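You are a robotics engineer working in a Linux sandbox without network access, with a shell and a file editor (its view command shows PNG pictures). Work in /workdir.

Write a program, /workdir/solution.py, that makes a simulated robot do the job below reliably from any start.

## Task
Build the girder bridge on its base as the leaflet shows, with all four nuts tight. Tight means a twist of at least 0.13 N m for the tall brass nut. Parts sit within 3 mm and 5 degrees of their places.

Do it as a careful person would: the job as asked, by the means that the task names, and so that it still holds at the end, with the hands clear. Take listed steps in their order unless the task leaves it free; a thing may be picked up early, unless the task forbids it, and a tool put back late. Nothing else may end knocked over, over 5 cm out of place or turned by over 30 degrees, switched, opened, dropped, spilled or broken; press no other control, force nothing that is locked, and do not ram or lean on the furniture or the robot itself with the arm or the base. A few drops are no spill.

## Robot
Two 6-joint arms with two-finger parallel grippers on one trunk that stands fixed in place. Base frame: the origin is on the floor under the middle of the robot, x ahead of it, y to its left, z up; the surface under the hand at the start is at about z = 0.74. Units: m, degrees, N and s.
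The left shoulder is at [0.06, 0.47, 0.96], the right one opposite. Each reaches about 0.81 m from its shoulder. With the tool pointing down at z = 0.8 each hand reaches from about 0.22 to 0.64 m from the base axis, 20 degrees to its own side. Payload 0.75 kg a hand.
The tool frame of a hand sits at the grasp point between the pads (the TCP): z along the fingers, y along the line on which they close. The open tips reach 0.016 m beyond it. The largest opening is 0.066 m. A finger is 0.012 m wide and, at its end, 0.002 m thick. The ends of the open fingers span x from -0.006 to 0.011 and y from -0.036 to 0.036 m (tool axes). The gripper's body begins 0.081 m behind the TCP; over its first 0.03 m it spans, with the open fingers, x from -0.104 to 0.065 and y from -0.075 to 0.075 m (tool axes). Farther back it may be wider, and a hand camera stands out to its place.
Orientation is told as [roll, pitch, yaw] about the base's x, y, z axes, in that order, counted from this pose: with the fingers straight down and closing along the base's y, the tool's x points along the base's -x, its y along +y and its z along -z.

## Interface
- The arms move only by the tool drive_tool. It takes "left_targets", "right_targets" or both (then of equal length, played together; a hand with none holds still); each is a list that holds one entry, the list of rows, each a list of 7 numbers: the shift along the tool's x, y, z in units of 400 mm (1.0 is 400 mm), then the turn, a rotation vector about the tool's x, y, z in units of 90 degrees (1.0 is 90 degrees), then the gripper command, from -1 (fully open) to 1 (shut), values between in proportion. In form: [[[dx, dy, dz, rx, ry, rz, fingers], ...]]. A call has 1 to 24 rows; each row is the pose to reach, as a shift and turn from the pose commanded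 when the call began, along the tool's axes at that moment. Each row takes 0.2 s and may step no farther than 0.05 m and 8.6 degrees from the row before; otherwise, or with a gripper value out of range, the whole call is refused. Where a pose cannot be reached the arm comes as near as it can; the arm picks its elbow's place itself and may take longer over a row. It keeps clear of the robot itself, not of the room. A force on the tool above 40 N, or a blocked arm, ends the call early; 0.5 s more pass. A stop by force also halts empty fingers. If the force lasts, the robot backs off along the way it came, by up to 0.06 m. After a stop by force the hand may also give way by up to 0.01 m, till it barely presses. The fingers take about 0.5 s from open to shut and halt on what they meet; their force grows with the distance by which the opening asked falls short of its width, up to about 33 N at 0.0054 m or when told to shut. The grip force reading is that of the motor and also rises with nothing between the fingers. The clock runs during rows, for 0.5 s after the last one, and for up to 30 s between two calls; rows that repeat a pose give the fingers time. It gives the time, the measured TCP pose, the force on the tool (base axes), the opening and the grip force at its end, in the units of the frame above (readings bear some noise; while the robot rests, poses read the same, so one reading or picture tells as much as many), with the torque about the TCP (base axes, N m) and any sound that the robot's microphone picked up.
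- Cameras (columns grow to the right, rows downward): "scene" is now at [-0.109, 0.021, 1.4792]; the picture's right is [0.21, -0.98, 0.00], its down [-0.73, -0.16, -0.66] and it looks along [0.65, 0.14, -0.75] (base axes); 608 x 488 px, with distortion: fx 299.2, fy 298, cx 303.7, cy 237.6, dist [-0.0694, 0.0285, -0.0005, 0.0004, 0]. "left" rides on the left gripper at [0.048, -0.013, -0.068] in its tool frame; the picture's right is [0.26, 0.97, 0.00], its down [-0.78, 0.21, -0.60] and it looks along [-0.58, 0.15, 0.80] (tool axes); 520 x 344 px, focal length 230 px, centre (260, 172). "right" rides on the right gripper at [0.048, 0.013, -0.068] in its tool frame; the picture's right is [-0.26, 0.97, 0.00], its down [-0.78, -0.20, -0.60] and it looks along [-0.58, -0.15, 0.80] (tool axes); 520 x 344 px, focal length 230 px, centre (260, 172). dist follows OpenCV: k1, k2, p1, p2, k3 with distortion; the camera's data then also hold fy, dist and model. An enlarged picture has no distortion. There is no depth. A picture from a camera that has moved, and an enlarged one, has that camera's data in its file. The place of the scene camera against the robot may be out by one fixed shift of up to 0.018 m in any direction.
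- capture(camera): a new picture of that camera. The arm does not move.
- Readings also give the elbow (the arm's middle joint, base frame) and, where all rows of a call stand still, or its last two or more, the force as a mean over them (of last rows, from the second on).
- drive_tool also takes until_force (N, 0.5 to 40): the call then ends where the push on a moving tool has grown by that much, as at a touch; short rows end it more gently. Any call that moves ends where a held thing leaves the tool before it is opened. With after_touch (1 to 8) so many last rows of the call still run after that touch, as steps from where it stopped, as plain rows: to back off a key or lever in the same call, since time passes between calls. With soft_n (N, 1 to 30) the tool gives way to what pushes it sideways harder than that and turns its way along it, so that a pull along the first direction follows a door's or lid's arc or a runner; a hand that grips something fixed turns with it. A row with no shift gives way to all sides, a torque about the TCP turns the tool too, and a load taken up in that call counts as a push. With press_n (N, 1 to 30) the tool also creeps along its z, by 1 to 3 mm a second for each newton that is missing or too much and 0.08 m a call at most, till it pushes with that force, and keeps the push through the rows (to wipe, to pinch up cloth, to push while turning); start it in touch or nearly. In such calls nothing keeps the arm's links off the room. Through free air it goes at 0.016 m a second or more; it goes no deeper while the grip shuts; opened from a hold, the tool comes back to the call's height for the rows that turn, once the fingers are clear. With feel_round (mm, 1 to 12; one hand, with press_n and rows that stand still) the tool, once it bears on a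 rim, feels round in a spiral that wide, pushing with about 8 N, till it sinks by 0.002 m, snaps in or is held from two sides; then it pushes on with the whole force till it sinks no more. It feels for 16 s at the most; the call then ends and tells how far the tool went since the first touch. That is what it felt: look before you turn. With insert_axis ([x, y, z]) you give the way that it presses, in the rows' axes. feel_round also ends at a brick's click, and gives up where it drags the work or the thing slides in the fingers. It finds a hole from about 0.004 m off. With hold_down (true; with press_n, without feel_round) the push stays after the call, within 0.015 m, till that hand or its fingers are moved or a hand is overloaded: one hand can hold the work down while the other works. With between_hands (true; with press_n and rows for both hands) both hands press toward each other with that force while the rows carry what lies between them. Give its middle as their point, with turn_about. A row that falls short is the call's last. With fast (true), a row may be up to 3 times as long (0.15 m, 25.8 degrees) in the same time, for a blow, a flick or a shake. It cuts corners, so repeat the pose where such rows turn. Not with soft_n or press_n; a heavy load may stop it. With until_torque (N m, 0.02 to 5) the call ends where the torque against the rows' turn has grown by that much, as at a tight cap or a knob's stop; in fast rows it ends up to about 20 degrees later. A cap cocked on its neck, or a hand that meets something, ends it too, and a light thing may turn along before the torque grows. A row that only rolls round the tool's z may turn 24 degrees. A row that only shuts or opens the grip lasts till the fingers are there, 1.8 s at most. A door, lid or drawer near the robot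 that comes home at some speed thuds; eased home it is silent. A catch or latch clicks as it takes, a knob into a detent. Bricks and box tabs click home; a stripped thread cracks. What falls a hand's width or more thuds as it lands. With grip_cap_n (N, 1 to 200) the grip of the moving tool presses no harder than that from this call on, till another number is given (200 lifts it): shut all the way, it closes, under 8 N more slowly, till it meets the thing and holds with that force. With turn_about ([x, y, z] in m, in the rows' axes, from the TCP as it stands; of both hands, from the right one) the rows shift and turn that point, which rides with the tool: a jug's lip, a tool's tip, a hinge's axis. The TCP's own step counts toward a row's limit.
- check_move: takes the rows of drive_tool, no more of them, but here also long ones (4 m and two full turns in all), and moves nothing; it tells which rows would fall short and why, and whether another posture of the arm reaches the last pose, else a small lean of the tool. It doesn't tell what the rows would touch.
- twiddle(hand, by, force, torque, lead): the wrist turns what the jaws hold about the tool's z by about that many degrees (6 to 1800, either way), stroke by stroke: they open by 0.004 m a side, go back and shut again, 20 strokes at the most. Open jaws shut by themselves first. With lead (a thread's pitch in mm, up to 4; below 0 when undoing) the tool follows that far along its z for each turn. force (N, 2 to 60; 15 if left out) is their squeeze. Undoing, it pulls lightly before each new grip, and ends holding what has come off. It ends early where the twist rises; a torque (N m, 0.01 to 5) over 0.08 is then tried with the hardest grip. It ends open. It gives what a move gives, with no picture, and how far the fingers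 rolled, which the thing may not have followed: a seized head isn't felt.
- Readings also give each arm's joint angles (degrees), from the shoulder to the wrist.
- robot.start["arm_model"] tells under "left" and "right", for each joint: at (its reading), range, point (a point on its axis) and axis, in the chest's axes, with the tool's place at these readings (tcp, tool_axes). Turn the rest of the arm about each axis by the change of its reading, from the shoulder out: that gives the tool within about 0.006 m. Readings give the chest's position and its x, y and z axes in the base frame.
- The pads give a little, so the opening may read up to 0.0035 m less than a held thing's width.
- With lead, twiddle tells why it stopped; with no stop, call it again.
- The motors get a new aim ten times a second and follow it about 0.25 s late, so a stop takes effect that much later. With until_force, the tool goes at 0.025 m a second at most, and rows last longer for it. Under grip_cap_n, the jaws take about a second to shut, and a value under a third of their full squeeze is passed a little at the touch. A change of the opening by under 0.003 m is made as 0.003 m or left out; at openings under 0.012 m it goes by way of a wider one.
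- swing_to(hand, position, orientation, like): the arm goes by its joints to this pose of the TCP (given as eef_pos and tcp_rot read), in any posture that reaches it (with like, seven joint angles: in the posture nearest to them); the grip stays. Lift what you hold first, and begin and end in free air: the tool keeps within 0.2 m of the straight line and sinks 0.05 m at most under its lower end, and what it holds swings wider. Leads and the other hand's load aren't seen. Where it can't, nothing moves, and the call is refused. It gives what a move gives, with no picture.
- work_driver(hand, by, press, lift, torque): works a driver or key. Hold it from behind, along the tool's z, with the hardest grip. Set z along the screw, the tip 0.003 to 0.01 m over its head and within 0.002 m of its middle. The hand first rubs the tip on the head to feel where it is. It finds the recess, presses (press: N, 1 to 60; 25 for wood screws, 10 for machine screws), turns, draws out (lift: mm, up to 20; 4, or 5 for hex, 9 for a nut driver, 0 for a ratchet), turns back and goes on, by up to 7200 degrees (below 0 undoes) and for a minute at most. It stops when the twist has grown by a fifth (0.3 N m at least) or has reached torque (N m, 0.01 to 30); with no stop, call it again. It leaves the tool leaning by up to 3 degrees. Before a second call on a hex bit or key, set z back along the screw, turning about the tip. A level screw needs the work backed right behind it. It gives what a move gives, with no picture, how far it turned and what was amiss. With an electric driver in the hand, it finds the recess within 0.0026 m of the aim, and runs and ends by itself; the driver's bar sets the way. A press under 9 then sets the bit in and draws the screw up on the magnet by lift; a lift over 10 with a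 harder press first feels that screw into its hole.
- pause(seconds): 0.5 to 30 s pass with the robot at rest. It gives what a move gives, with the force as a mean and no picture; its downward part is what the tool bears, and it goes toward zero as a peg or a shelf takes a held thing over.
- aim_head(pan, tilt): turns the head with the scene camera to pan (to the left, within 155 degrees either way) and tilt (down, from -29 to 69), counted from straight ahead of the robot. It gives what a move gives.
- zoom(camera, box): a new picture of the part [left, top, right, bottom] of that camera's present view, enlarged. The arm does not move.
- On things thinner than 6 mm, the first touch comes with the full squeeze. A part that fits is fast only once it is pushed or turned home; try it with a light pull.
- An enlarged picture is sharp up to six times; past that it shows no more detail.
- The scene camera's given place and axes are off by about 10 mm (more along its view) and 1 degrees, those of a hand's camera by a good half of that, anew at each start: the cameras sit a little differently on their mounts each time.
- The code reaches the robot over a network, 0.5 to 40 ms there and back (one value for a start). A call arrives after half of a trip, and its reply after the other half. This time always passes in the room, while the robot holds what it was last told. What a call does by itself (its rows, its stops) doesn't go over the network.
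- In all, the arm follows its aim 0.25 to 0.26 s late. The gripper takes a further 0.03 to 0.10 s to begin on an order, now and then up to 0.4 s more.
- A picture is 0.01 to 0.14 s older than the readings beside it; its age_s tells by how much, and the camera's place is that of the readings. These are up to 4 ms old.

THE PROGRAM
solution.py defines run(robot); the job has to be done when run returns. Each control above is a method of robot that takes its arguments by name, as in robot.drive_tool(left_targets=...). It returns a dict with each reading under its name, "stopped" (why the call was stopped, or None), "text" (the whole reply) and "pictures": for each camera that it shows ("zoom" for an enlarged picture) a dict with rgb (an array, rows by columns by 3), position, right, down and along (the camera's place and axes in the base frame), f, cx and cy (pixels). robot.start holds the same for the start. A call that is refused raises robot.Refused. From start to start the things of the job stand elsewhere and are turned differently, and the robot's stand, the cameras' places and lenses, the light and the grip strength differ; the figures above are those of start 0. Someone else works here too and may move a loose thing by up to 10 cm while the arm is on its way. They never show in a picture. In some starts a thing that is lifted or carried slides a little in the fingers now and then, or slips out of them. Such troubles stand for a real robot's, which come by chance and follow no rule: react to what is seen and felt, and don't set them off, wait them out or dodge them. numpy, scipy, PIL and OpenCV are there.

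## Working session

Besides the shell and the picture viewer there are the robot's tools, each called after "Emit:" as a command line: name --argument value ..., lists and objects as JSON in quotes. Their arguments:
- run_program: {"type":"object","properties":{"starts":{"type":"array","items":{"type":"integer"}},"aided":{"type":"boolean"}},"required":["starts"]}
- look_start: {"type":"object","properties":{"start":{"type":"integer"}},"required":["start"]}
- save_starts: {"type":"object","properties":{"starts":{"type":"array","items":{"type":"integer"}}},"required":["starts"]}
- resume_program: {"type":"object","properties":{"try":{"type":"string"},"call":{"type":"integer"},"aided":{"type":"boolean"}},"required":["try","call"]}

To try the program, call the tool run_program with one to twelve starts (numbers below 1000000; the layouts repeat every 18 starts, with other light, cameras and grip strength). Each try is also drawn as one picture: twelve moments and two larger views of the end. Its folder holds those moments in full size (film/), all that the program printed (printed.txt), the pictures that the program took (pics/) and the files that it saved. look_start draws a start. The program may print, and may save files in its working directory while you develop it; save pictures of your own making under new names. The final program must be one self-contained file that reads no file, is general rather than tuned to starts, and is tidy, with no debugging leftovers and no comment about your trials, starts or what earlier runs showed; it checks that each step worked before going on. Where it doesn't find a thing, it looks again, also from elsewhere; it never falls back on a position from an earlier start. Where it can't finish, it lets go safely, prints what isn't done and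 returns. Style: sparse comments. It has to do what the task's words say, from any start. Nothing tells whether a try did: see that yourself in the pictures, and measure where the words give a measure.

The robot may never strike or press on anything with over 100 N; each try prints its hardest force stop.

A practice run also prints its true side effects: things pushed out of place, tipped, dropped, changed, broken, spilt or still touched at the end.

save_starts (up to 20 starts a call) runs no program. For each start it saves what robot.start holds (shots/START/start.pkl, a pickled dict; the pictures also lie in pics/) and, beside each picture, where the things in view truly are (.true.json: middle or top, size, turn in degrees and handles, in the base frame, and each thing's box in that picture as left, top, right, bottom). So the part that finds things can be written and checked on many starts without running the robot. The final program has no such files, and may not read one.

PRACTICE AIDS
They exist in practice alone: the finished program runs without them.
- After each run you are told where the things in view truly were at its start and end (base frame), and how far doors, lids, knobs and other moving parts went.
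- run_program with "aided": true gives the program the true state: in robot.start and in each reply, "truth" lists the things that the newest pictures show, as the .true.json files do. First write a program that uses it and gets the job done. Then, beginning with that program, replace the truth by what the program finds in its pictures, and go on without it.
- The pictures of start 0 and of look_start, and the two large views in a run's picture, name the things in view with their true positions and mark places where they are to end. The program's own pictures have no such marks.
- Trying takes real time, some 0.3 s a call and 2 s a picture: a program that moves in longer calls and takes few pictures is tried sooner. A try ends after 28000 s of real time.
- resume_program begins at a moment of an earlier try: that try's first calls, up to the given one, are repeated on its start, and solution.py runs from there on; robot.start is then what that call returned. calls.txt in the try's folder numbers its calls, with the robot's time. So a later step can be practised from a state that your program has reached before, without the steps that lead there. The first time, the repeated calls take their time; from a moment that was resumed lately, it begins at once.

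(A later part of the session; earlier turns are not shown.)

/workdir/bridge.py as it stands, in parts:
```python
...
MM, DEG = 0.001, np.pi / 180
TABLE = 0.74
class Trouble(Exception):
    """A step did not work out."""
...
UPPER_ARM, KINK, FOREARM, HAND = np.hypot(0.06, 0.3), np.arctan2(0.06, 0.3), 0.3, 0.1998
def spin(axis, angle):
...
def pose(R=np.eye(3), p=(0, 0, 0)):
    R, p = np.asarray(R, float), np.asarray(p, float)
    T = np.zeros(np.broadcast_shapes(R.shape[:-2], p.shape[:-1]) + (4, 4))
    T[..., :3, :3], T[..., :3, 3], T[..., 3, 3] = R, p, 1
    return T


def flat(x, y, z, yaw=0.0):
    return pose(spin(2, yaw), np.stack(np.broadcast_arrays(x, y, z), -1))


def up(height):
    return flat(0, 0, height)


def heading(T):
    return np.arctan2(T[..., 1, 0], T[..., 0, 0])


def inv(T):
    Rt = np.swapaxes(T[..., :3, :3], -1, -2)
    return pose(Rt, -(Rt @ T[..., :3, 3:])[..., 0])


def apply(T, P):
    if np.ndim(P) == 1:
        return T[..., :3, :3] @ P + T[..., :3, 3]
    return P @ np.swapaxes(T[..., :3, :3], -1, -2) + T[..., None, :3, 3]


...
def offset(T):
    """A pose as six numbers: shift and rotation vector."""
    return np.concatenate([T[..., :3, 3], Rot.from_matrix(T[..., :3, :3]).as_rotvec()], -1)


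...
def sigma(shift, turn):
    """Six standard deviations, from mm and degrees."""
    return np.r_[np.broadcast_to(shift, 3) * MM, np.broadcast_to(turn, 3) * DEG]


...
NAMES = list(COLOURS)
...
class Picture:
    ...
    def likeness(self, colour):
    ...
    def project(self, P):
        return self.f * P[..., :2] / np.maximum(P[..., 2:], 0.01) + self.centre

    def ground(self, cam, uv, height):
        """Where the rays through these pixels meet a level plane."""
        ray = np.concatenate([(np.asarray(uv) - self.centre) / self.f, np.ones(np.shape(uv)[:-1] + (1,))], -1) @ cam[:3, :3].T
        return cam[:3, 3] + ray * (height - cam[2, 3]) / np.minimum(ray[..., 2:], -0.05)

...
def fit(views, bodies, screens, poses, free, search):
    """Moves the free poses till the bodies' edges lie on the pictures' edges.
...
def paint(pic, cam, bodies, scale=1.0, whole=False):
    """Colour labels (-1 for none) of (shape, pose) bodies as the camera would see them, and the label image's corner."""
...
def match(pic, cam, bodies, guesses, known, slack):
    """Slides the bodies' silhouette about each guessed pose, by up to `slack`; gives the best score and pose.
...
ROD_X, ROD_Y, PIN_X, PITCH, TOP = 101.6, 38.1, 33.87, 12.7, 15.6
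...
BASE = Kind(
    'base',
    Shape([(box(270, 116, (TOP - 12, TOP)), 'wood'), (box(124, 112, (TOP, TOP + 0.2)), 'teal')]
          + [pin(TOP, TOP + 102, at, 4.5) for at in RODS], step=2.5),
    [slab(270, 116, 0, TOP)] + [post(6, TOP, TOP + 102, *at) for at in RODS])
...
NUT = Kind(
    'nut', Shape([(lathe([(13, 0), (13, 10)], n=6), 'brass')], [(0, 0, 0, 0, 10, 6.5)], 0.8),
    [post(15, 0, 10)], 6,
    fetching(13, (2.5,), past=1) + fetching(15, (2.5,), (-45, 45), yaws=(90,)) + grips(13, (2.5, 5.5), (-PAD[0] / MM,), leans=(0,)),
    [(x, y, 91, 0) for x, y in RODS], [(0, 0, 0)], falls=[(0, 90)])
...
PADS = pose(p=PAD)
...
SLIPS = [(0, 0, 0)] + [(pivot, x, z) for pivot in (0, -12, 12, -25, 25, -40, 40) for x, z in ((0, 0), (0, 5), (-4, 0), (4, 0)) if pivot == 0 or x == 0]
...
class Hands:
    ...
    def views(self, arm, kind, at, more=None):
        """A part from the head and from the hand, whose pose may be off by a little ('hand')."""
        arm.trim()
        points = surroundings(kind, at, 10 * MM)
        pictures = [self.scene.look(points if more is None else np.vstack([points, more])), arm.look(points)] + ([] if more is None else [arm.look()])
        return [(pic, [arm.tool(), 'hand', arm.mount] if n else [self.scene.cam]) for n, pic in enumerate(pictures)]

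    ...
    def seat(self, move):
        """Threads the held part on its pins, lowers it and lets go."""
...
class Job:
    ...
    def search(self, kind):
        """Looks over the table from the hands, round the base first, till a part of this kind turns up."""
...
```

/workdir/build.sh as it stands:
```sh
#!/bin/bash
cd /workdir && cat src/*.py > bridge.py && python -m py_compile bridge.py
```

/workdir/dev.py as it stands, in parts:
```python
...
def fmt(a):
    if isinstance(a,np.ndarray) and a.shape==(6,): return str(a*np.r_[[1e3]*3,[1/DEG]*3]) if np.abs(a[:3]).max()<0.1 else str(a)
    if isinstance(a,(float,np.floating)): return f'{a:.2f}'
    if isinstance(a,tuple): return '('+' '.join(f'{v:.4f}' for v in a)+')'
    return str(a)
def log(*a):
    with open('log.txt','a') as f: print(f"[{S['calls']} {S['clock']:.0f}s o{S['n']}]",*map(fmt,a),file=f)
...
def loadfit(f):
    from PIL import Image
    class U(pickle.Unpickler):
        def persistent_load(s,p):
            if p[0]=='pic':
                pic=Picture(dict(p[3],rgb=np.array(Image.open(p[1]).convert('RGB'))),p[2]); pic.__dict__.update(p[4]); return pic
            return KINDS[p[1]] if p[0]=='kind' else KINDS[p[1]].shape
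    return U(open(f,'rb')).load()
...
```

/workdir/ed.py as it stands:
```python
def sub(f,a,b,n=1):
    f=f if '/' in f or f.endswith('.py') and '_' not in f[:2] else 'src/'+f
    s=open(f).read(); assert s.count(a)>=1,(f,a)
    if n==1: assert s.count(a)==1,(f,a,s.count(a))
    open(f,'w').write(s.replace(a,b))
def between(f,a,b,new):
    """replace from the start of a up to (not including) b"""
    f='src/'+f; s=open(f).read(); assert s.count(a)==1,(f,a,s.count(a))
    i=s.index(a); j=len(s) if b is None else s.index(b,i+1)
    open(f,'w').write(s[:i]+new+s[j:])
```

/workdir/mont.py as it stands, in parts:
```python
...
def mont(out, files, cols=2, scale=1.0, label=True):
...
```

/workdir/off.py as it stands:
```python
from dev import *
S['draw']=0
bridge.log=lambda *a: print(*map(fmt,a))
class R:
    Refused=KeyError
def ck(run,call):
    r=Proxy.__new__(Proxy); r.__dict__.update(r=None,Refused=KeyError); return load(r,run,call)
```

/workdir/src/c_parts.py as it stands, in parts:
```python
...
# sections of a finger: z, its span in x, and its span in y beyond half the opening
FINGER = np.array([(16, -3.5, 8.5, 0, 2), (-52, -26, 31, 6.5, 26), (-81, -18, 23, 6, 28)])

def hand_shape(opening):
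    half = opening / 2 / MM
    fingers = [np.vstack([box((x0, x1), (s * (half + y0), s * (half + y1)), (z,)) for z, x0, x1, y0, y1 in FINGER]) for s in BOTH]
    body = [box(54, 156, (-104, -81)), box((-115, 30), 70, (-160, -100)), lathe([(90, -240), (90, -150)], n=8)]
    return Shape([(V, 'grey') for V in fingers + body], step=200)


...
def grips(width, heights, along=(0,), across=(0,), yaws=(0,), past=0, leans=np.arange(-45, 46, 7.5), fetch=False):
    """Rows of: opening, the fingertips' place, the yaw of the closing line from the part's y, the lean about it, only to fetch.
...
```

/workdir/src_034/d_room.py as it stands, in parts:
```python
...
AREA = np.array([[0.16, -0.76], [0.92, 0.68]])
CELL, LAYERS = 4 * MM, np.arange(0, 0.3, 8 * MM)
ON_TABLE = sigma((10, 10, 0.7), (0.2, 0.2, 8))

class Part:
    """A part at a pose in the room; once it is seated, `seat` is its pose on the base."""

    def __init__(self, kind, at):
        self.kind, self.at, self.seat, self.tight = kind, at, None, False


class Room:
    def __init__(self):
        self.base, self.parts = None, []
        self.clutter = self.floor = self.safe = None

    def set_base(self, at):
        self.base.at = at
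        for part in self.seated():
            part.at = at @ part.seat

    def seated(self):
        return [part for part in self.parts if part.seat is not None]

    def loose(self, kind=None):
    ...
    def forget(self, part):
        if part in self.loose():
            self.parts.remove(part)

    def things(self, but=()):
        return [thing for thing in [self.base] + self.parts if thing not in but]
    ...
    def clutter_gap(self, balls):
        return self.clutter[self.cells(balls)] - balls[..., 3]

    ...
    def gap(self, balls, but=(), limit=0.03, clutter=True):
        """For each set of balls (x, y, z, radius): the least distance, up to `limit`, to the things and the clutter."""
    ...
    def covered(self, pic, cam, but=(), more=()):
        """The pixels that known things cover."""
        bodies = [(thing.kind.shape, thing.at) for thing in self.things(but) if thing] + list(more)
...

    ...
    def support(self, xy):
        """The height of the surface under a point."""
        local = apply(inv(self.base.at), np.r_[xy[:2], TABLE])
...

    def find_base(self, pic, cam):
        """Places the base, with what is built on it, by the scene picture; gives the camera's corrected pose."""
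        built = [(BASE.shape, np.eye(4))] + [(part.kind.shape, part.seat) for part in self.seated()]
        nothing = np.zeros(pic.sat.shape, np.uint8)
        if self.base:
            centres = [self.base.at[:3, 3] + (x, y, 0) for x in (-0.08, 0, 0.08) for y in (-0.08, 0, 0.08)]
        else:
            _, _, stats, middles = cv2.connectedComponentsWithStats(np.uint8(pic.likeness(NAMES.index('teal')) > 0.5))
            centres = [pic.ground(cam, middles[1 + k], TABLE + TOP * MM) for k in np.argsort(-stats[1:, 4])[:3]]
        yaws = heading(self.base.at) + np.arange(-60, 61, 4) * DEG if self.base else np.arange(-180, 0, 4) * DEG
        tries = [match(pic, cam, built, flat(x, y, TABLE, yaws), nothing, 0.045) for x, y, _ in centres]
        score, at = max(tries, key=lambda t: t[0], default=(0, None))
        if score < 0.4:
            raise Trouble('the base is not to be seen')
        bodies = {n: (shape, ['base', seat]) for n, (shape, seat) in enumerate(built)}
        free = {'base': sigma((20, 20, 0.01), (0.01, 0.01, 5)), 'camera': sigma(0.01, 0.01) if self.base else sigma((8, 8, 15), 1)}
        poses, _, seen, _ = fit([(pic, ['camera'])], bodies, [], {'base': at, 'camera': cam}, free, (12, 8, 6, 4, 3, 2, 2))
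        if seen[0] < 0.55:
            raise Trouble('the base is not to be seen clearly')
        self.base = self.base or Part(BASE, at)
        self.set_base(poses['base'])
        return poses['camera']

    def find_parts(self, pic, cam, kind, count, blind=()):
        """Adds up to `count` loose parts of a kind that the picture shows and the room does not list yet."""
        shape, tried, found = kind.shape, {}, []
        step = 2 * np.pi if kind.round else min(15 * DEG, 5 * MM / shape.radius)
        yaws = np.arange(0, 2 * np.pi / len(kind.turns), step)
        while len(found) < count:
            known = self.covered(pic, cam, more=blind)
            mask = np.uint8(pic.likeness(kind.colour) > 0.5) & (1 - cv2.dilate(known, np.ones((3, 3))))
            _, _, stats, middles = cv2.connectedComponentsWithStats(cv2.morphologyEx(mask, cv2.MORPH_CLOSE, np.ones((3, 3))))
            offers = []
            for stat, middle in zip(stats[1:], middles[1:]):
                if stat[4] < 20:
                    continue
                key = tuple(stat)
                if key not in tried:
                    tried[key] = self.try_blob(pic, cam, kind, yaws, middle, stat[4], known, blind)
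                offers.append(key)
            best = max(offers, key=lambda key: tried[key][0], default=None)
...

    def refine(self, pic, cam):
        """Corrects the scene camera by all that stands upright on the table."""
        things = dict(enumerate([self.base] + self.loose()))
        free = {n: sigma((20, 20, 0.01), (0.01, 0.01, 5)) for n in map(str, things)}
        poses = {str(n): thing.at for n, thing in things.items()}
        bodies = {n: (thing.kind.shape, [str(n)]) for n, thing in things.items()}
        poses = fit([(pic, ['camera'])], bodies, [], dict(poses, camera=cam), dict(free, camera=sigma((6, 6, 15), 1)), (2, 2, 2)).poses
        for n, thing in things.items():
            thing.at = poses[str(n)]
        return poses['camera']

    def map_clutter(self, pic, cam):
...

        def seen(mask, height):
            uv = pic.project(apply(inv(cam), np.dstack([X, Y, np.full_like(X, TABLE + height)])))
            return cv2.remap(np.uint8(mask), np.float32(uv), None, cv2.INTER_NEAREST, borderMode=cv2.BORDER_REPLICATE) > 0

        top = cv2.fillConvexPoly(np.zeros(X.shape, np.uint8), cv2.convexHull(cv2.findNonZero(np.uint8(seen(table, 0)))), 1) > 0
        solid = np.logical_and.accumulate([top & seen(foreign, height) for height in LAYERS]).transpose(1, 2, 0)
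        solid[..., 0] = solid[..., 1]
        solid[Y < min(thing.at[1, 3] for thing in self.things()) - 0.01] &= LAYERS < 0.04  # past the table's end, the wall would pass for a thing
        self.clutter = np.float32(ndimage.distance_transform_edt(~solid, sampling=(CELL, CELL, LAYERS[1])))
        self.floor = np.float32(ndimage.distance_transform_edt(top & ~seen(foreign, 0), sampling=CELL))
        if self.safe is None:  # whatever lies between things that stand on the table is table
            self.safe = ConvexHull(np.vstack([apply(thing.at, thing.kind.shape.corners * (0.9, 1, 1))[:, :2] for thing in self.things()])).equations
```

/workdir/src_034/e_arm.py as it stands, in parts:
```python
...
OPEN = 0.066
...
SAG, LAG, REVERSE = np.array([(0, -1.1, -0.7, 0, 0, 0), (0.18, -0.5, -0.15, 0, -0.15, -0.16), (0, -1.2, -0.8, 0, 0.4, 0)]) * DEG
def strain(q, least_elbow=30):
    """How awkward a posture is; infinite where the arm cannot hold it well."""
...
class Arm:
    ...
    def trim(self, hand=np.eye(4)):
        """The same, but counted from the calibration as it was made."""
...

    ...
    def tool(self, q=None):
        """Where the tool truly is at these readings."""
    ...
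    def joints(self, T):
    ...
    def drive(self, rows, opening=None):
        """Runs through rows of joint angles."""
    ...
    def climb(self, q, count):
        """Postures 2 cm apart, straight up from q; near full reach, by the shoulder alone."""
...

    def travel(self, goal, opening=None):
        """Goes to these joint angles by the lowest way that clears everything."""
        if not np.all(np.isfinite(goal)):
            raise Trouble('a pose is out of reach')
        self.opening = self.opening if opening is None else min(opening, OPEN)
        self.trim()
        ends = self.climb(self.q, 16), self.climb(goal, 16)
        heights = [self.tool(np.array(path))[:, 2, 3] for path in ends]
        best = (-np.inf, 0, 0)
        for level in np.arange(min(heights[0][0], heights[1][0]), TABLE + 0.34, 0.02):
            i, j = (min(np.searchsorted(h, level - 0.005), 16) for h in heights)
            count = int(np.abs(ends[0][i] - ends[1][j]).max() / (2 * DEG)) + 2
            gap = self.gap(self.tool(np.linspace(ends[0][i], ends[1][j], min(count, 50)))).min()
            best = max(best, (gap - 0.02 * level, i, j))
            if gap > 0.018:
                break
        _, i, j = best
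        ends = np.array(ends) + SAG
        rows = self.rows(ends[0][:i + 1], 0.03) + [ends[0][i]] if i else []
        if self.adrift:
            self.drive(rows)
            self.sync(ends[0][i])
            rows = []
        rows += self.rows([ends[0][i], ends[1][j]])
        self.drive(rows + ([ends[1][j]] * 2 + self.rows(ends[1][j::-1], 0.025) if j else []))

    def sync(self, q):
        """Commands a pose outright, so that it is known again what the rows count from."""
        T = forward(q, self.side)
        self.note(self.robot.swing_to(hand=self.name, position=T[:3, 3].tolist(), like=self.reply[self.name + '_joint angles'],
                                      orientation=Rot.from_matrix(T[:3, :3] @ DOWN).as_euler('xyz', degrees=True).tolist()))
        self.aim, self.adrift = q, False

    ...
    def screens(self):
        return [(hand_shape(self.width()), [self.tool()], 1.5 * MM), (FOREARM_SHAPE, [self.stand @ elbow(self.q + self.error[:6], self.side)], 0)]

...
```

```bash
cd /workdir && python - <<'E'
from ed import *
between('d_room.py','class Part:','    def set_base(','''class Part:
    """A part at a pose in the room. `seat` is its pose on the base once it is seated; `near` a seat that it may have fallen into.

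    A `hidden` part is one that the head's camera does not find; a `perched` one does not rest on a level surface.
    """

    def __init__(self, kind, at, near=None):
        self.kind, self.at, self.seat, self.near = kind, at, None, near
        self.tight = self.hidden = self.perched = False

    def middle(self):
        return apply(self.at, self.kind.shape.middle)


class Room:
    def __init__(self):
        self.base, self.parts, self.phantoms = None, [], []
        self.clutter = self.floor = self.safe = None

''')
sub('d_room.py','''            self.parts.remove(part)
''','''            self.parts.remove(part)
            self.phantoms.append(part)
''')
between('d_room.py','    def find_base(','    def refine(','''    def find_base(self, pic, cam):
        """Places the base, with what is built on it, by the scene picture; gives the camera's corrected pose."""
        built = [(BASE.shape, np.eye(4))] + [(part.kind.shape, part.seat) for part in self.seated()]
        but = [self.base] + self.seated()
        if self.base:
            centres = [self.base.at[:3, 3] + (x, y, 0) for x in (-0.08, 0, 0.08) for y in (-0.08, 0, 0.08)]
        else:
            _, _, stats, middles = cv2.connectedComponentsWithStats(np.uint8(pic.likeness(NAMES.index('teal')) > 0.5))
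            centres = [pic.ground(cam, middles[1 + k], TABLE + TOP * MM) for k in np.argsort(-stats[1:, 4])[:3]]
        yaws = heading(self.base.at) + np.arange(-60, 61, 4) * DEG if self.base else np.arange(-180, 0, 4) * DEG
        known = self.covered(pic, cam, but)
        tries = sorted((match(pic, cam, built, flat(x, y, TABLE, yaws), known, 0.045) for x, y, _ in centres), key=lambda t: -t[0])
        guesses = [at for score, at in tries[:2] if score > 0.25] + ([self.base.at] if self.base else [])
        bodies = {n: (shape, ['base', seat]) for n, (shape, seat) in enumerate(built)}
        free = {'base': sigma((20, 20, 0.01), (0.01, 0.01, 5)), 'camera': sigma(0.01, 0.01) if self.base else sigma((8, 8, 15), 1)}
        fits = [fit([(pic, ['camera'])], bodies, self.screens(but), {'base': at, 'camera': cam}, free, (12, 8, 6, 4, 3, 2, 2)) for at in guesses]
        best = max(fits, key=lambda f: f.merit, default=None)
        if best is None or best.share[None] < 0.5:
            raise Trouble('the base is not to be seen')
        self.base = self.base or Part(BASE, np.eye(4))
        self.set_base(flat(*best.poses['base'][:2, 3], TABLE, heading(best.poses['base'])))
        return best.poses['camera']

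    def find_on_pins(self, pic, cam, kind, seat):
        """Adds the part, if any, that has fallen into a seat or hangs on its pins."""
        spread = sigma((1, 1, 4), (2, 2, 0.01 if kind.round else 15 if kind is NUT else 1))
        fits = [fit([(pic, [cam])], {0: (kind.shape, ['part'])}, self.screens(), {'part': self.base.at @ seat @ up(height)}, {'part': spread}, (5, 3, 2, 1.5))
                for height in np.arange(0, kind.tips - seat[2, 3] + 4 * MM, 6 * MM)]
        best = max(fits, key=lambda f: f.merit)
        log(' on pins', kind.name, best.share[0], best.merit, offset(inv(self.base.at @ seat) @ best.poses['part']))  #DEV
        if best.share[0] > 0.7 and np.linalg.norm((inv(self.base.at @ seat) @ best.poses['part'])[:2, 3]) < 4 * MM:
            self.parts.append(Part(kind, best.poses['part'], seat))
            self.parts[-1].perched = True

    def find_parts(self, pic, cam, kind, count, blind=(), fallen=False):
        """Adds up to `count` loose parts of a kind that the picture shows and the room does not list yet."""
        tried, found = {}, []
        while len(found) < count:
            known = self.covered(pic, cam, more=blind)
            mask = np.uint8(pic.likeness(kind.colour) > 0.5) & (1 - cv2.dilate(known, np.ones((3, 3))))
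            _, _, stats, middles = cv2.connectedComponentsWithStats(cv2.morphologyEx(mask, cv2.MORPH_CLOSE, np.ones((3, 3))))
            blobs = {tuple(stat): middle for stat, middle in zip(stats[1:], middles[1:]) if stat[4] >= 20}
            for stat in blobs.keys() - tried.keys():
                offers = [self.try_blob(pic, cam, kind, rest, blobs[stat], stat[4], known, blind) for rest in kind.rests[:None if fallen else 1]]
                tried[stat] = max(offers, key=lambda offer: offer[0])
            score, part = max((tried[stat] for stat in blobs), key=lambda offer: offer[0], default=(0, None))
            if score < 1.25:
                break
            log(' found', kind.name, score, part.at[:3, 3] * 1e3, part.at[2, 2]) if fallen else 0  #DEV
            found.append(part)
            self.parts.append(part)
            tried = {stat: offer for stat, offer in tried.items() if offer[0] < 0.5}
        return found

    def try_blob(self, pic, cam, kind, rest, middle, area, known, blind):
        """How well a patch of colour passes for a part that rests in this way, and that part."""
        shape, upright = kind.shape, rest[2, 2] > 0.9
        x, y, _ = pic.ground(cam, middle, TABLE + apply(rest, shape.middle)[2])
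        if np.hypot(*(self.base.at[:2, 3] - (x, y))) > 0.62 or not np.all((AREA[0] < (x, y)) & ((x, y) < AREA[1])):
            return 0, None
        step = 2 * np.pi if kind.round and upright else min(15 * DEG, 5 * MM / shape.radius)
        guesses = flat(x, y, self.support((x, y)), np.arange(0, 2 * np.pi / (len(kind.turns) if upright else 1), step))
        if not 0.2 < area / max((paint(pic, cam, [(shape, guesses[0] @ rest)])[0] == kind.colour).sum(), 1) < 4:
            return 0, None
        score, at = match(pic, cam, [(shape, rest)], guesses, known, 0.006 + 0.4 * shape.radius)
        if score < 0.35:
            return 0, None
        screens = self.screens() + [(other, [T], 3 * MM) for other, T in blind]
        poses, _, seen, _ = fit([(pic, [cam])], {0: (shape, ['part', rest])}, screens, {'part': at}, {'part': ON_TABLE}, (5, 3, 2, 1.5))
        x, y, _ = poses['part'][:3, 3]
        part = Part(kind, flat(x, y, self.support((x, y)), heading(poses['part'])) @ rest)
        core = apply(part.at, kind.blocks[0, :3] + np.outer((-0.8, 0, 0.8), kind.blocks[0, 3:6] * (1, 0, 0)))
        if self.gap(np.c_[core, np.zeros(3)], clutter=False) < MM:
            return 0, None
        refuted = sum(other.kind is kind and np.linalg.norm(other.middle() - part.middle()) < 0.008 and abs(other.at[2, 2] - part.at[2, 2]) < 0.3
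                      for other in self.phantoms)
        return score + seen[0] - 0.08 * (not upright) - 0.25 * refuted, part

''')
between('d_room.py','        def seen(mask, height):','        self.clutter = np.float32','''        def seen(mask, height, back=0):
            uv = pic.project(apply(inv(cam), np.dstack([X + back * CELL, Y, np.full_like(X, TABLE + height)])))
            return cv2.remap(np.uint8(mask), np.float32(uv), None, cv2.INTER_NEAREST, borderMode=cv2.BORDER_REPLICATE) > 0

        top = cv2.fillConvexPoly(np.zeros(X.shape, np.uint8), cv2.convexHull(cv2.findNonZero(np.uint8(seen(table, 0)))), 1) > 0
        # only the leaflets behind the base are tall, and they lean back; past the table's end, the wall would pass for one
        tall = (X > self.base.at[0, 3] + 0.09) & (Y > self.base.at[1, 3] - 0.3)
        columns, solid = top, np.zeros(X.shape + LAYERS.shape, bool)
        for k, height in enumerate(LAYERS):
            back = int(max(height - 0.02, 0) * 0.47 / CELL)
            columns = columns & seen(foreign, height, back) & (tall | (height < 0.05))
            solid[back:, :, k] = columns[:len(X) - back]
        solid[..., 0] = solid[..., 1]
''')
# ---- travel
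between('e_arm.py','    def travel(self','    def sync(','''    def hazard(self, way):
        """How closely a way of postures passes by things: 0 with room to spare, over 80 where it touches."""
        T = self.tool(way)
        counts = np.linalg.norm(np.diff(T[:, :3, 3], axis=0), axis=1) / 0.014 + np.abs(np.diff(way, axis=0)).max(1, initial=0) / (12 * DEG)
        q = np.vstack([way[:1]] + [np.linspace(a, b, int(n) + 2)[1:] for a, b, n in zip(way, way[1:], counts)])
        balls = self.balls(self.tool(q))
        things = np.minimum(self.room.gap(balls, [self.held], clutter=False), (balls[..., 2] - balls[..., 3]).min(-1) - TABLE)
        return np.power(np.maximum(0.018 - np.r_[things, self.room.clutter_gap(balls).min(-1)], 0) / 0.006, 4).sum()

    def route(self, goal):
        """The shortest way that clears everything: postures up, across (drawing back from the leaflet if need be), and down."""
        rise, fall = np.array(self.climb(self.q, 16)), np.array(self.climb(goal, 16))
        heights = [self.tool(path)[:, 2, 3] for path in (rise, fall)]
        levels = np.arange(min(heights[0][0], heights[1][0]), TABLE + 0.34, 0.02)
        best = (np.inf, (rise, np.array([rise[-1], fall[-1]]), fall[::-1]))
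        for level, back in sorted(product(levels, (0, 0.05, 0.11)), key=lambda option: option[0] + 0.8 * option[1]):
            i, j = (min(np.searchsorted(h, level - 0.005), 16) for h in heights)
            across = np.array([rise[i], fall[j]])
            if back:
                T = self.tool(across)
                T[:, 0, 3] = np.minimum(T[:, 0, 3], T[:, 0, 3].max() - back)
                across = np.array([rise[i], *self.joints(T), fall[j]])
                if not np.all(np.isfinite(strain(across[1:3], 12))) or np.abs(across[[0, 3]] - across[1:3]).max() > 50 * DEG:
                    continue
            hazard = self.hazard(across)
            cost = hazard + 40 * (level + back)
            if cost < best[0]:
                best = cost, (rise[:i + 1], across, fall[j::-1])
            if hazard < 0.2:
                break
        log(' route', best[0] - 40 * level, len(best[1][0]), len(best[1][1]), len(best[1][2])) if hazard >= 0.2 else 0  #DEV
        return best[1]

    def travel(self, goal, opening=None):
        if not np.all(np.isfinite(goal)):
            raise Trouble('a pose is out of reach')
        self.opening = self.opening if opening is None else min(opening, OPEN)
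        self.trim()
        rise, across, fall = (way + SAG for way in self.route(goal))
        rows = self.rows(rise, 0.03) + [rise[-1]] if len(rise) > 1 else []
        if self.adrift:
            self.drive(rows)
            self.sync(rise[-1])
            rows = []
        for leg in zip(across, across[1:]):
            rows += self.rows(leg) if np.abs(leg[1] - leg[0]).max() > 0.01 * DEG else [leg[1]]
        self.drive(rows + ([fall[0]] * 2 + self.rows(fall, 0.025) if len(fall) > 1 else []))

''')
E
./build.sh; grep -n 'inspect\|TROUBLE' runs/034_start3/log.txt | tail -12 | cut -c1-150 | sed 's/  */ /g'
```

```text
447:[770 946s o429] inspect 16 1.00 13.00 [-2.1 -0.2 -4.6 0.1 42. -0.4] hand [ 0. -0.8 -0.7 0. 0. 0. ] 12.00
448:[770 946s o429] TROUBLE a pose is out of reach ge.py", line 1489, in set_down
450:[774 954s o446] inspect 16 0.67 9.00 [ 0. -0. -0. -0.1 0.1 0.1] hand [0. 0. 0. 0. 0. 0.] 12.00
460:[801 978s o469] inspect 16 0.00 0.00 [0. 0. 0. 0. 0. 0.] hand [0. 0. 0. 0. 0. 0.] 12.00
461:[801 978s o469] TROUBLE the nut is not to be seen in the fingers bridge.py", line 1424, in lift
463:[805 982s o486] inspect 16 0.00 0.00 [0. 0. 0. 0. 0. 0.] hand [0. 0. 0. 0. 0. 0.] 12.00
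464:[805 982s o486] TROUBLE the nut is not to be seen in the fingers ge.py", line 1490, in set_down
466:[809 987s o503] inspect 16 0.00 0.00 [0. 0. 0. 0. 0. 0.] hand [0. 0. 0. 0. 0. 0.] 12.00
467:[809 987s o503] TROUBLE the nut is not to be seen in the fingers ge.py", line 1490, in set_down
469:[813 992s o520] inspect 16 0.00 0.00 [0. 0. 0. 0. 0. 0.] hand [0. 0. 0. 0. 0. 0.] 12.00
470:[813 992s o520] TROUBLE the nut is not to be seen in the fingers ge.py", line 1490, in set_down
472:[817 998s o537] inspect 16 0.00 0.00 [0. 0. 0. 0. 0. 0.] hand [0. 0. 0. 0. 0. 0.] 12.00
```

```bash
cd /workdir && grep -n 'MOVE nut' -A28 runs/034_start3/log.txt | grep -v 'align' | head -14 | cut -c1-150 | sed 's/  */ /g'; cat mont.py; python - <<'E'
from off import *
from mont import mont
import re
ims=[]
ks=[]
for l in open('runs/034_start3/log.txt'):
    m=re.search(r'o(\d+)\]  inspect (\d+) ([\d.]+)',l)
    if m and int(m[1])>150: ks.append(int(m[1])-int(m[2]))
print(ks)
ks=[k for k in ks if list(loadfit(f'runs/034_start3/o/{k}.pkl')[1])[0].kind is NUT]
print(ks)
for k in (ks[0],ks[1],ks[-1]): ims.append(cv2.imread(f'runs/034_start3/o/{k}.jpg'))
mont('v/a.png',ims,1,.6)
E
```

```text
393:[677 814s o203] MOVE nut r lean 0 pad [-2.5 0. 2.5] c 0.9=0.0+0.9 drop 7 [ 596.1 -535.6]->[ 472.8 -196.1 846.5] SEAT
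394-[681 826s o206] locate nut 1.00 [ -0.4 -0.6 0.4 -0. -0. -27.6]
395-[681 826s o206] CHECKPOINT cpu 50.89
396:[681 826s o206] MOVE nut r lean 0 pad [-2.5 0. 2.5] c 0.9=0.0+0.9 drop 7 [ 595.4 -535.9]->[ 472.8 -196.1 846.5] SEAT
397-[684 832s o209] locate nut 1.00 [-0.2 -0.1 0.2 -0. -0. -0.5]
399-[686 835s o210] locate nut 1.00 [-0. -0.1 -0.3 -0. -0. 0.1]
401-[688 838s o211] locate nut 1.00 [ 0.5 -0.2 0.5 -0. -0. 0.2]
403-[689 839s o211] down [-0.4 0.4 0. 0.1 -0.1 -0.1] [ 0.3 0.4 -0. ]
404-[690 840s o211] width 12.00 13.00 30.10
405-[693 842s o228] inspect 16 1.00 16.00 [ -1.3 0.9 2.2 0.7 -33.3 -0.1] hand [ 0.4 -1. -0.4 0. 0. -0. ] 12.00
406-[699 853s o229] base 4 0.80 [ 0.1 -0.1 0. -0. -0. -0. ] hand [ 0.7 0. 0.7 -0.1 -0.4 -0.3]
407-[699 853s o246] inspect 16 0.83 10.00 [-0.8 -0.4 2.8 -0.4 1.1 0.7] hand [0. 0. 0. 0. 0. 0.] 12.00
408-[700 856s o246] over False 0.77 0.81 0.11 [-0.7 -0.4] [0.2, -0.5, -0.2, 0.0, -0.2, -0.2] 89.52
409-[703 856s o247] base 4 0.79 [ 0. -0.1 0. -0. -0. 0. ] hand [ 0.9 0.5 -0.2 -0.1 -0.4 -0.3]
import sys, cv2, numpy as np
def mont(out, files, cols=2, scale=1.0, label=True):
    ims=[cv2.imread(f) if isinstance(f,str) else f for f in files]
    ims=[cv2.resize(i,None,fx=scale,fy=scale,interpolation=cv2.INTER_AREA if scale<1 else cv2.INTER_CUBIC) for i in ims]
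    h=max(i.shape[0] for i in ims); w=max(i.shape[1] for i in ims)
    rows=(len(ims)+cols-1)//cols
    M=np.zeros((h*rows,w*cols,3),np.uint8)
    for k,i in enumerate(ims):
        y,x=(k//cols)*h,(k%cols)*w
        M[y:y+i.shape[0],x:x+i.shape[1]]=i
        if label and isinstance(files[k],str):
            cv2.putText(M,'/'.join(files[k].split('/')[-3::2])[-28:],(x+3,y+12),0,0.4,(0,255,255),1)
    cv2.imwrite(out,M)
if __name__=='__main__':
    mont(sys.argv[1], sys.argv[4:], int(sys.argv[2]), float(sys.argv[3]))
[152, 154, 156, 158, 160, 165, 167, 169, 171, 177, 179, 181, 183, 188, 189, 193, 195, 197, 199, 201, 212, 230, 248, 266, 283, 291, 309, 327, 345, 362, 379, 396, 413, 430, 453, 470, 487, 504, 521]
[212, 230, 248, 266, 283, 291, 309, 327, 345, 362, 379, 396, 413, 430, 453, 470, 487, 504, 521]
```

View /workdir/v/a.png

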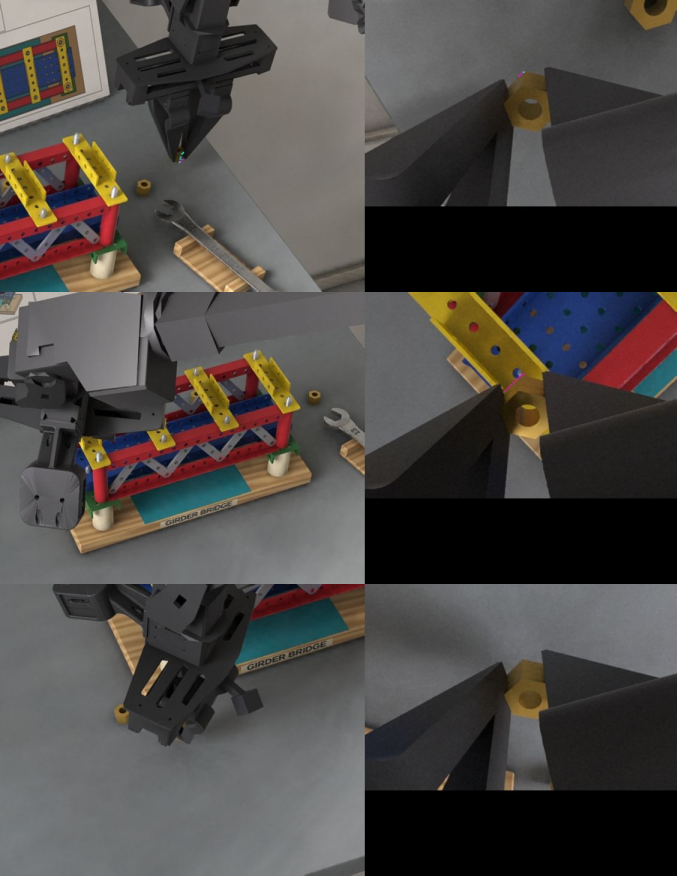

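```bash
cd /workdir && cat > t31.py <<'E'
from off import *
from mont import mont
import re
ims=[]
for run,kind in (('034_start3',NUT),('034_start4',PIER),('034_start5',PIER),('034_start7',PIER),('034_start1',PIER),('032_start0',NUT)):
  got=set()
  for l in open(f'runs/{run}/log.txt'):
    m=re.search(r'o(\d+)\]  inspect (\d+) ([\d.]+)',l)
    if not m: continue
    try: views,bodies,screens,poses,free,search=loadfit(f'runs/{run}/o/{int(m[1])-int(m[2])}.pkl')
    except Exception as e: print(e); break
    if list(bodies)[0].kind is not kind: continue
    pic,ch=views[1]; mount=ch[2]; side=mount[1,3]>0
    if side in got: continue
    got.add(side)
    im=np.uint8(np.clip(pic.rgb*2,0,255))[...,::-1].copy()
    sh=screens[0][0]
    for V,_ in sh.solids[:2]:
        P=apply(inv(mount),V[:8]); uv=pic.project(P)
        for a in range(4): cv2.line(im,tuple(np.int32(uv[a])),tuple(np.int32(uv[a+4])),(0,255,0),1,cv2.LINE_AA)
        for q in (uv[:4],uv[4:]): cv2.polylines(im,[np.int32(q[[0,1,3,2]])],True,(255,0,255),1,cv2.LINE_AA)
    print(run,mount[:3,3]*1e3); ims.append(im)
    if len(got)==2: break
mont('v/a.png',ims[:9],3,.75)
E
python t31.py
```

```text
034_start3 [ 42.9  18.9 -75.1]
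034_start4 [ 51.3 -16.4 -76.1]
034_start4 [ 45.7  15.4 -69.2]
034_start5 [ 49.9 -15.9 -67.2]
034_start5 [ 47.1  12.6 -65.1]
034_start7 [ 49.1   9.8 -68.6]
034_start7 [ 51.3 -13.6 -74.5]
034_start1 [ 45.8 -13.9 -72.1]
034_start1 [ 51.9   9.1 -67.7]
032_start0 [ 53.2  14.1 -77.4]
```

View /workdir/v/a.png

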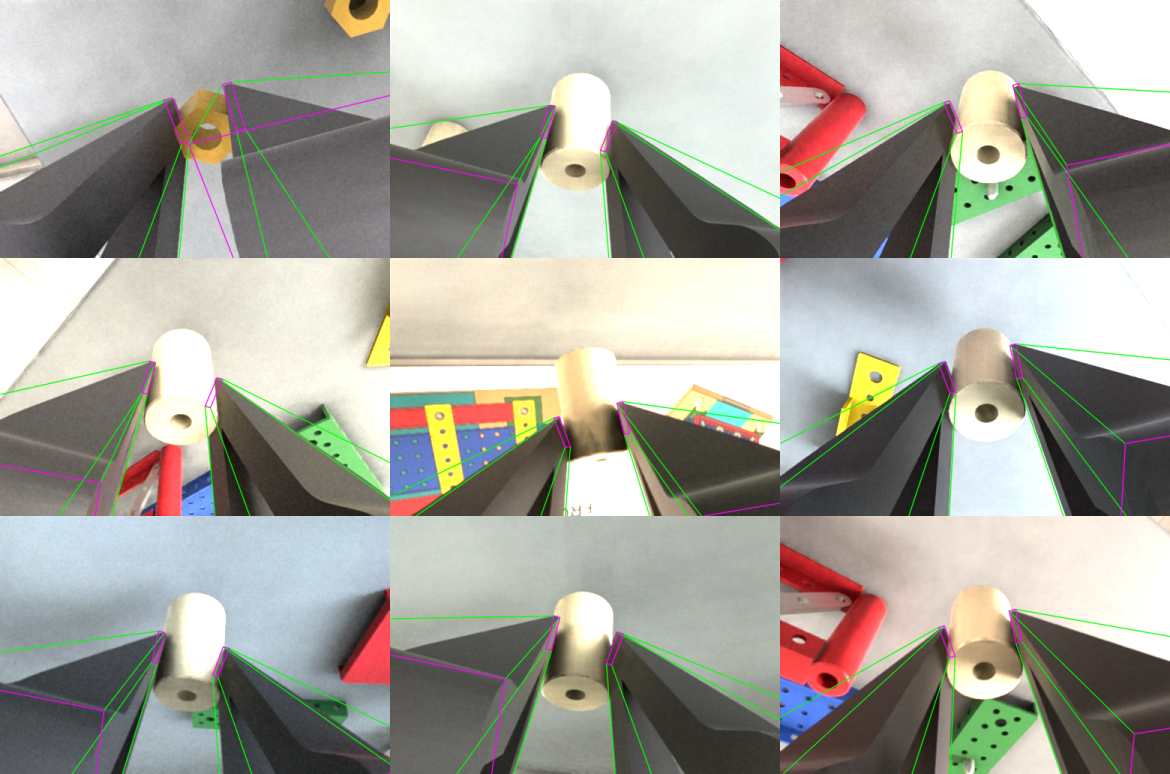

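```bash
cd /workdir && python - <<'E'
from ed import *
sub('c_parts.py',"(-52, -26, 31, 6.5, 26), (-81, -18, 23, 6, 28)])","(-52, -26, 31, 7.3, 26), (-81, -18, 23, 6.5, 28)])")
sub('e_arm.py',"[self.tool()], 1.5 * MM), (FOREARM","[self.tool()], 0), (FOREARM")
E
./build.sh && cat > t32.py <<'E'
from off import *
import re
for run,ks in (('034_start3',[212, 230, 248, 266, 283, 291, 309, 327, 345,521]),):
  for k in ks:
    views,bodies,screens,poses,free,search=loadfit(f'runs/{run}/o/{k}.pkl')
    part,=bodies
    screens[0]=(hand_shape(0.012),screens[0][1],0)
    # nominal grip
    b={part:(NUT.shape,bodies[part][1][:4]+[inv(PADS)@inv(NUT.grips[-2])])}
    out=[]
    for n,(pivot,x,z) in enumerate(SLIPS):
        f=fit(views,b,screens,{'slip': pose(spin(1, pivot * DEG), (x * MM, 0, z * MM)), 'hand': np.eye(4)},free,(5, 3, 2, 1, 0.6) if n else (3, 2, 1.5, 1, 0.6))
        out.append((f.merit,f.share[part],offset(f.poses['slip'])))
    print(k,'first',fmt(out[0][0]),fmt(out[0][1]),fmt(out[0][2]),end=' | ')
    far=[o for o in out if np.linalg.norm((o[2]-out[0][2])*[1e3,1e3,1e3,20,20,20])>2]
    for o in sorted(far,key=lambda o:-o[0])[:1]: print(*map(fmt,o))
E
python t32.py | sed 's/  */ /g'
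```

```text
212 first 60.00 0.95 [ 0.6 0.1 -0. -0.2 0.2 0.3] | 31.50 0.75 [ 1.3 0.8 -2.2 -2.2 21.6 -3.3]
230 first 51.50 0.97 [ 0.7 0.1 -0.2 0.4 0.3 0.8] | 38.50 0.79 [ 0.9 0.4 -0.8 -1.3 22.3 -1.6]
248 first 55.50 1.00 [ 0.6 0.1 -0.1 0.2 -0.1 0.5] | 30.50 1.00 [ 0.2 0.2 0.7 -0.5 13.4 -0.1]
266 first 43.00 0.79 [ 0.6 0.1 0. -0.1 -0.1 0.5] | 23.00 0.70 [ 0.3 0.1 0.6 -1. 16.6 -0.2]
283 first 46.00 1.00 [-0.1 0.1 1.5 0.1 0.8 0.1] | 29.00 0.83 [-0.2 0.2 1.3 0.3 22.1 -3. ]
291 first 62.00 0.95 [-0.8 0.1 -0.3 0.1 -0.3 0.2] | 45.00 0.81 [ -2.9 1.3 -2.6 0.2 -53.8 -1.3]
309 first 61.50 0.97 [-0.8 0. -0.1 0.3 -0.5 0.5] | 36.50 0.76 [-1. 0.2 0. 1.7 21.1 -1.1]
327 first 57.00 0.71 [-0.9 -0. 0. 0.3 -0.3 0.5] | 39.50 0.72 [-0.1 0.2 -1.4 0.3 23.3 3.3]
345 first 53.50 0.81 [-0.9 0. 0. 0. -0.3 0.7] | 32.50 0.83 [-1. 0.1 0.1 -0.6 13.8 -0.8]
521 first 44.50 0.96 [-1. 0.1 -0.6 0.2 7.2 0.4] | 24.00 0.68 [ 0. 0.5 -3. 0.6 27.9 1.1]
```

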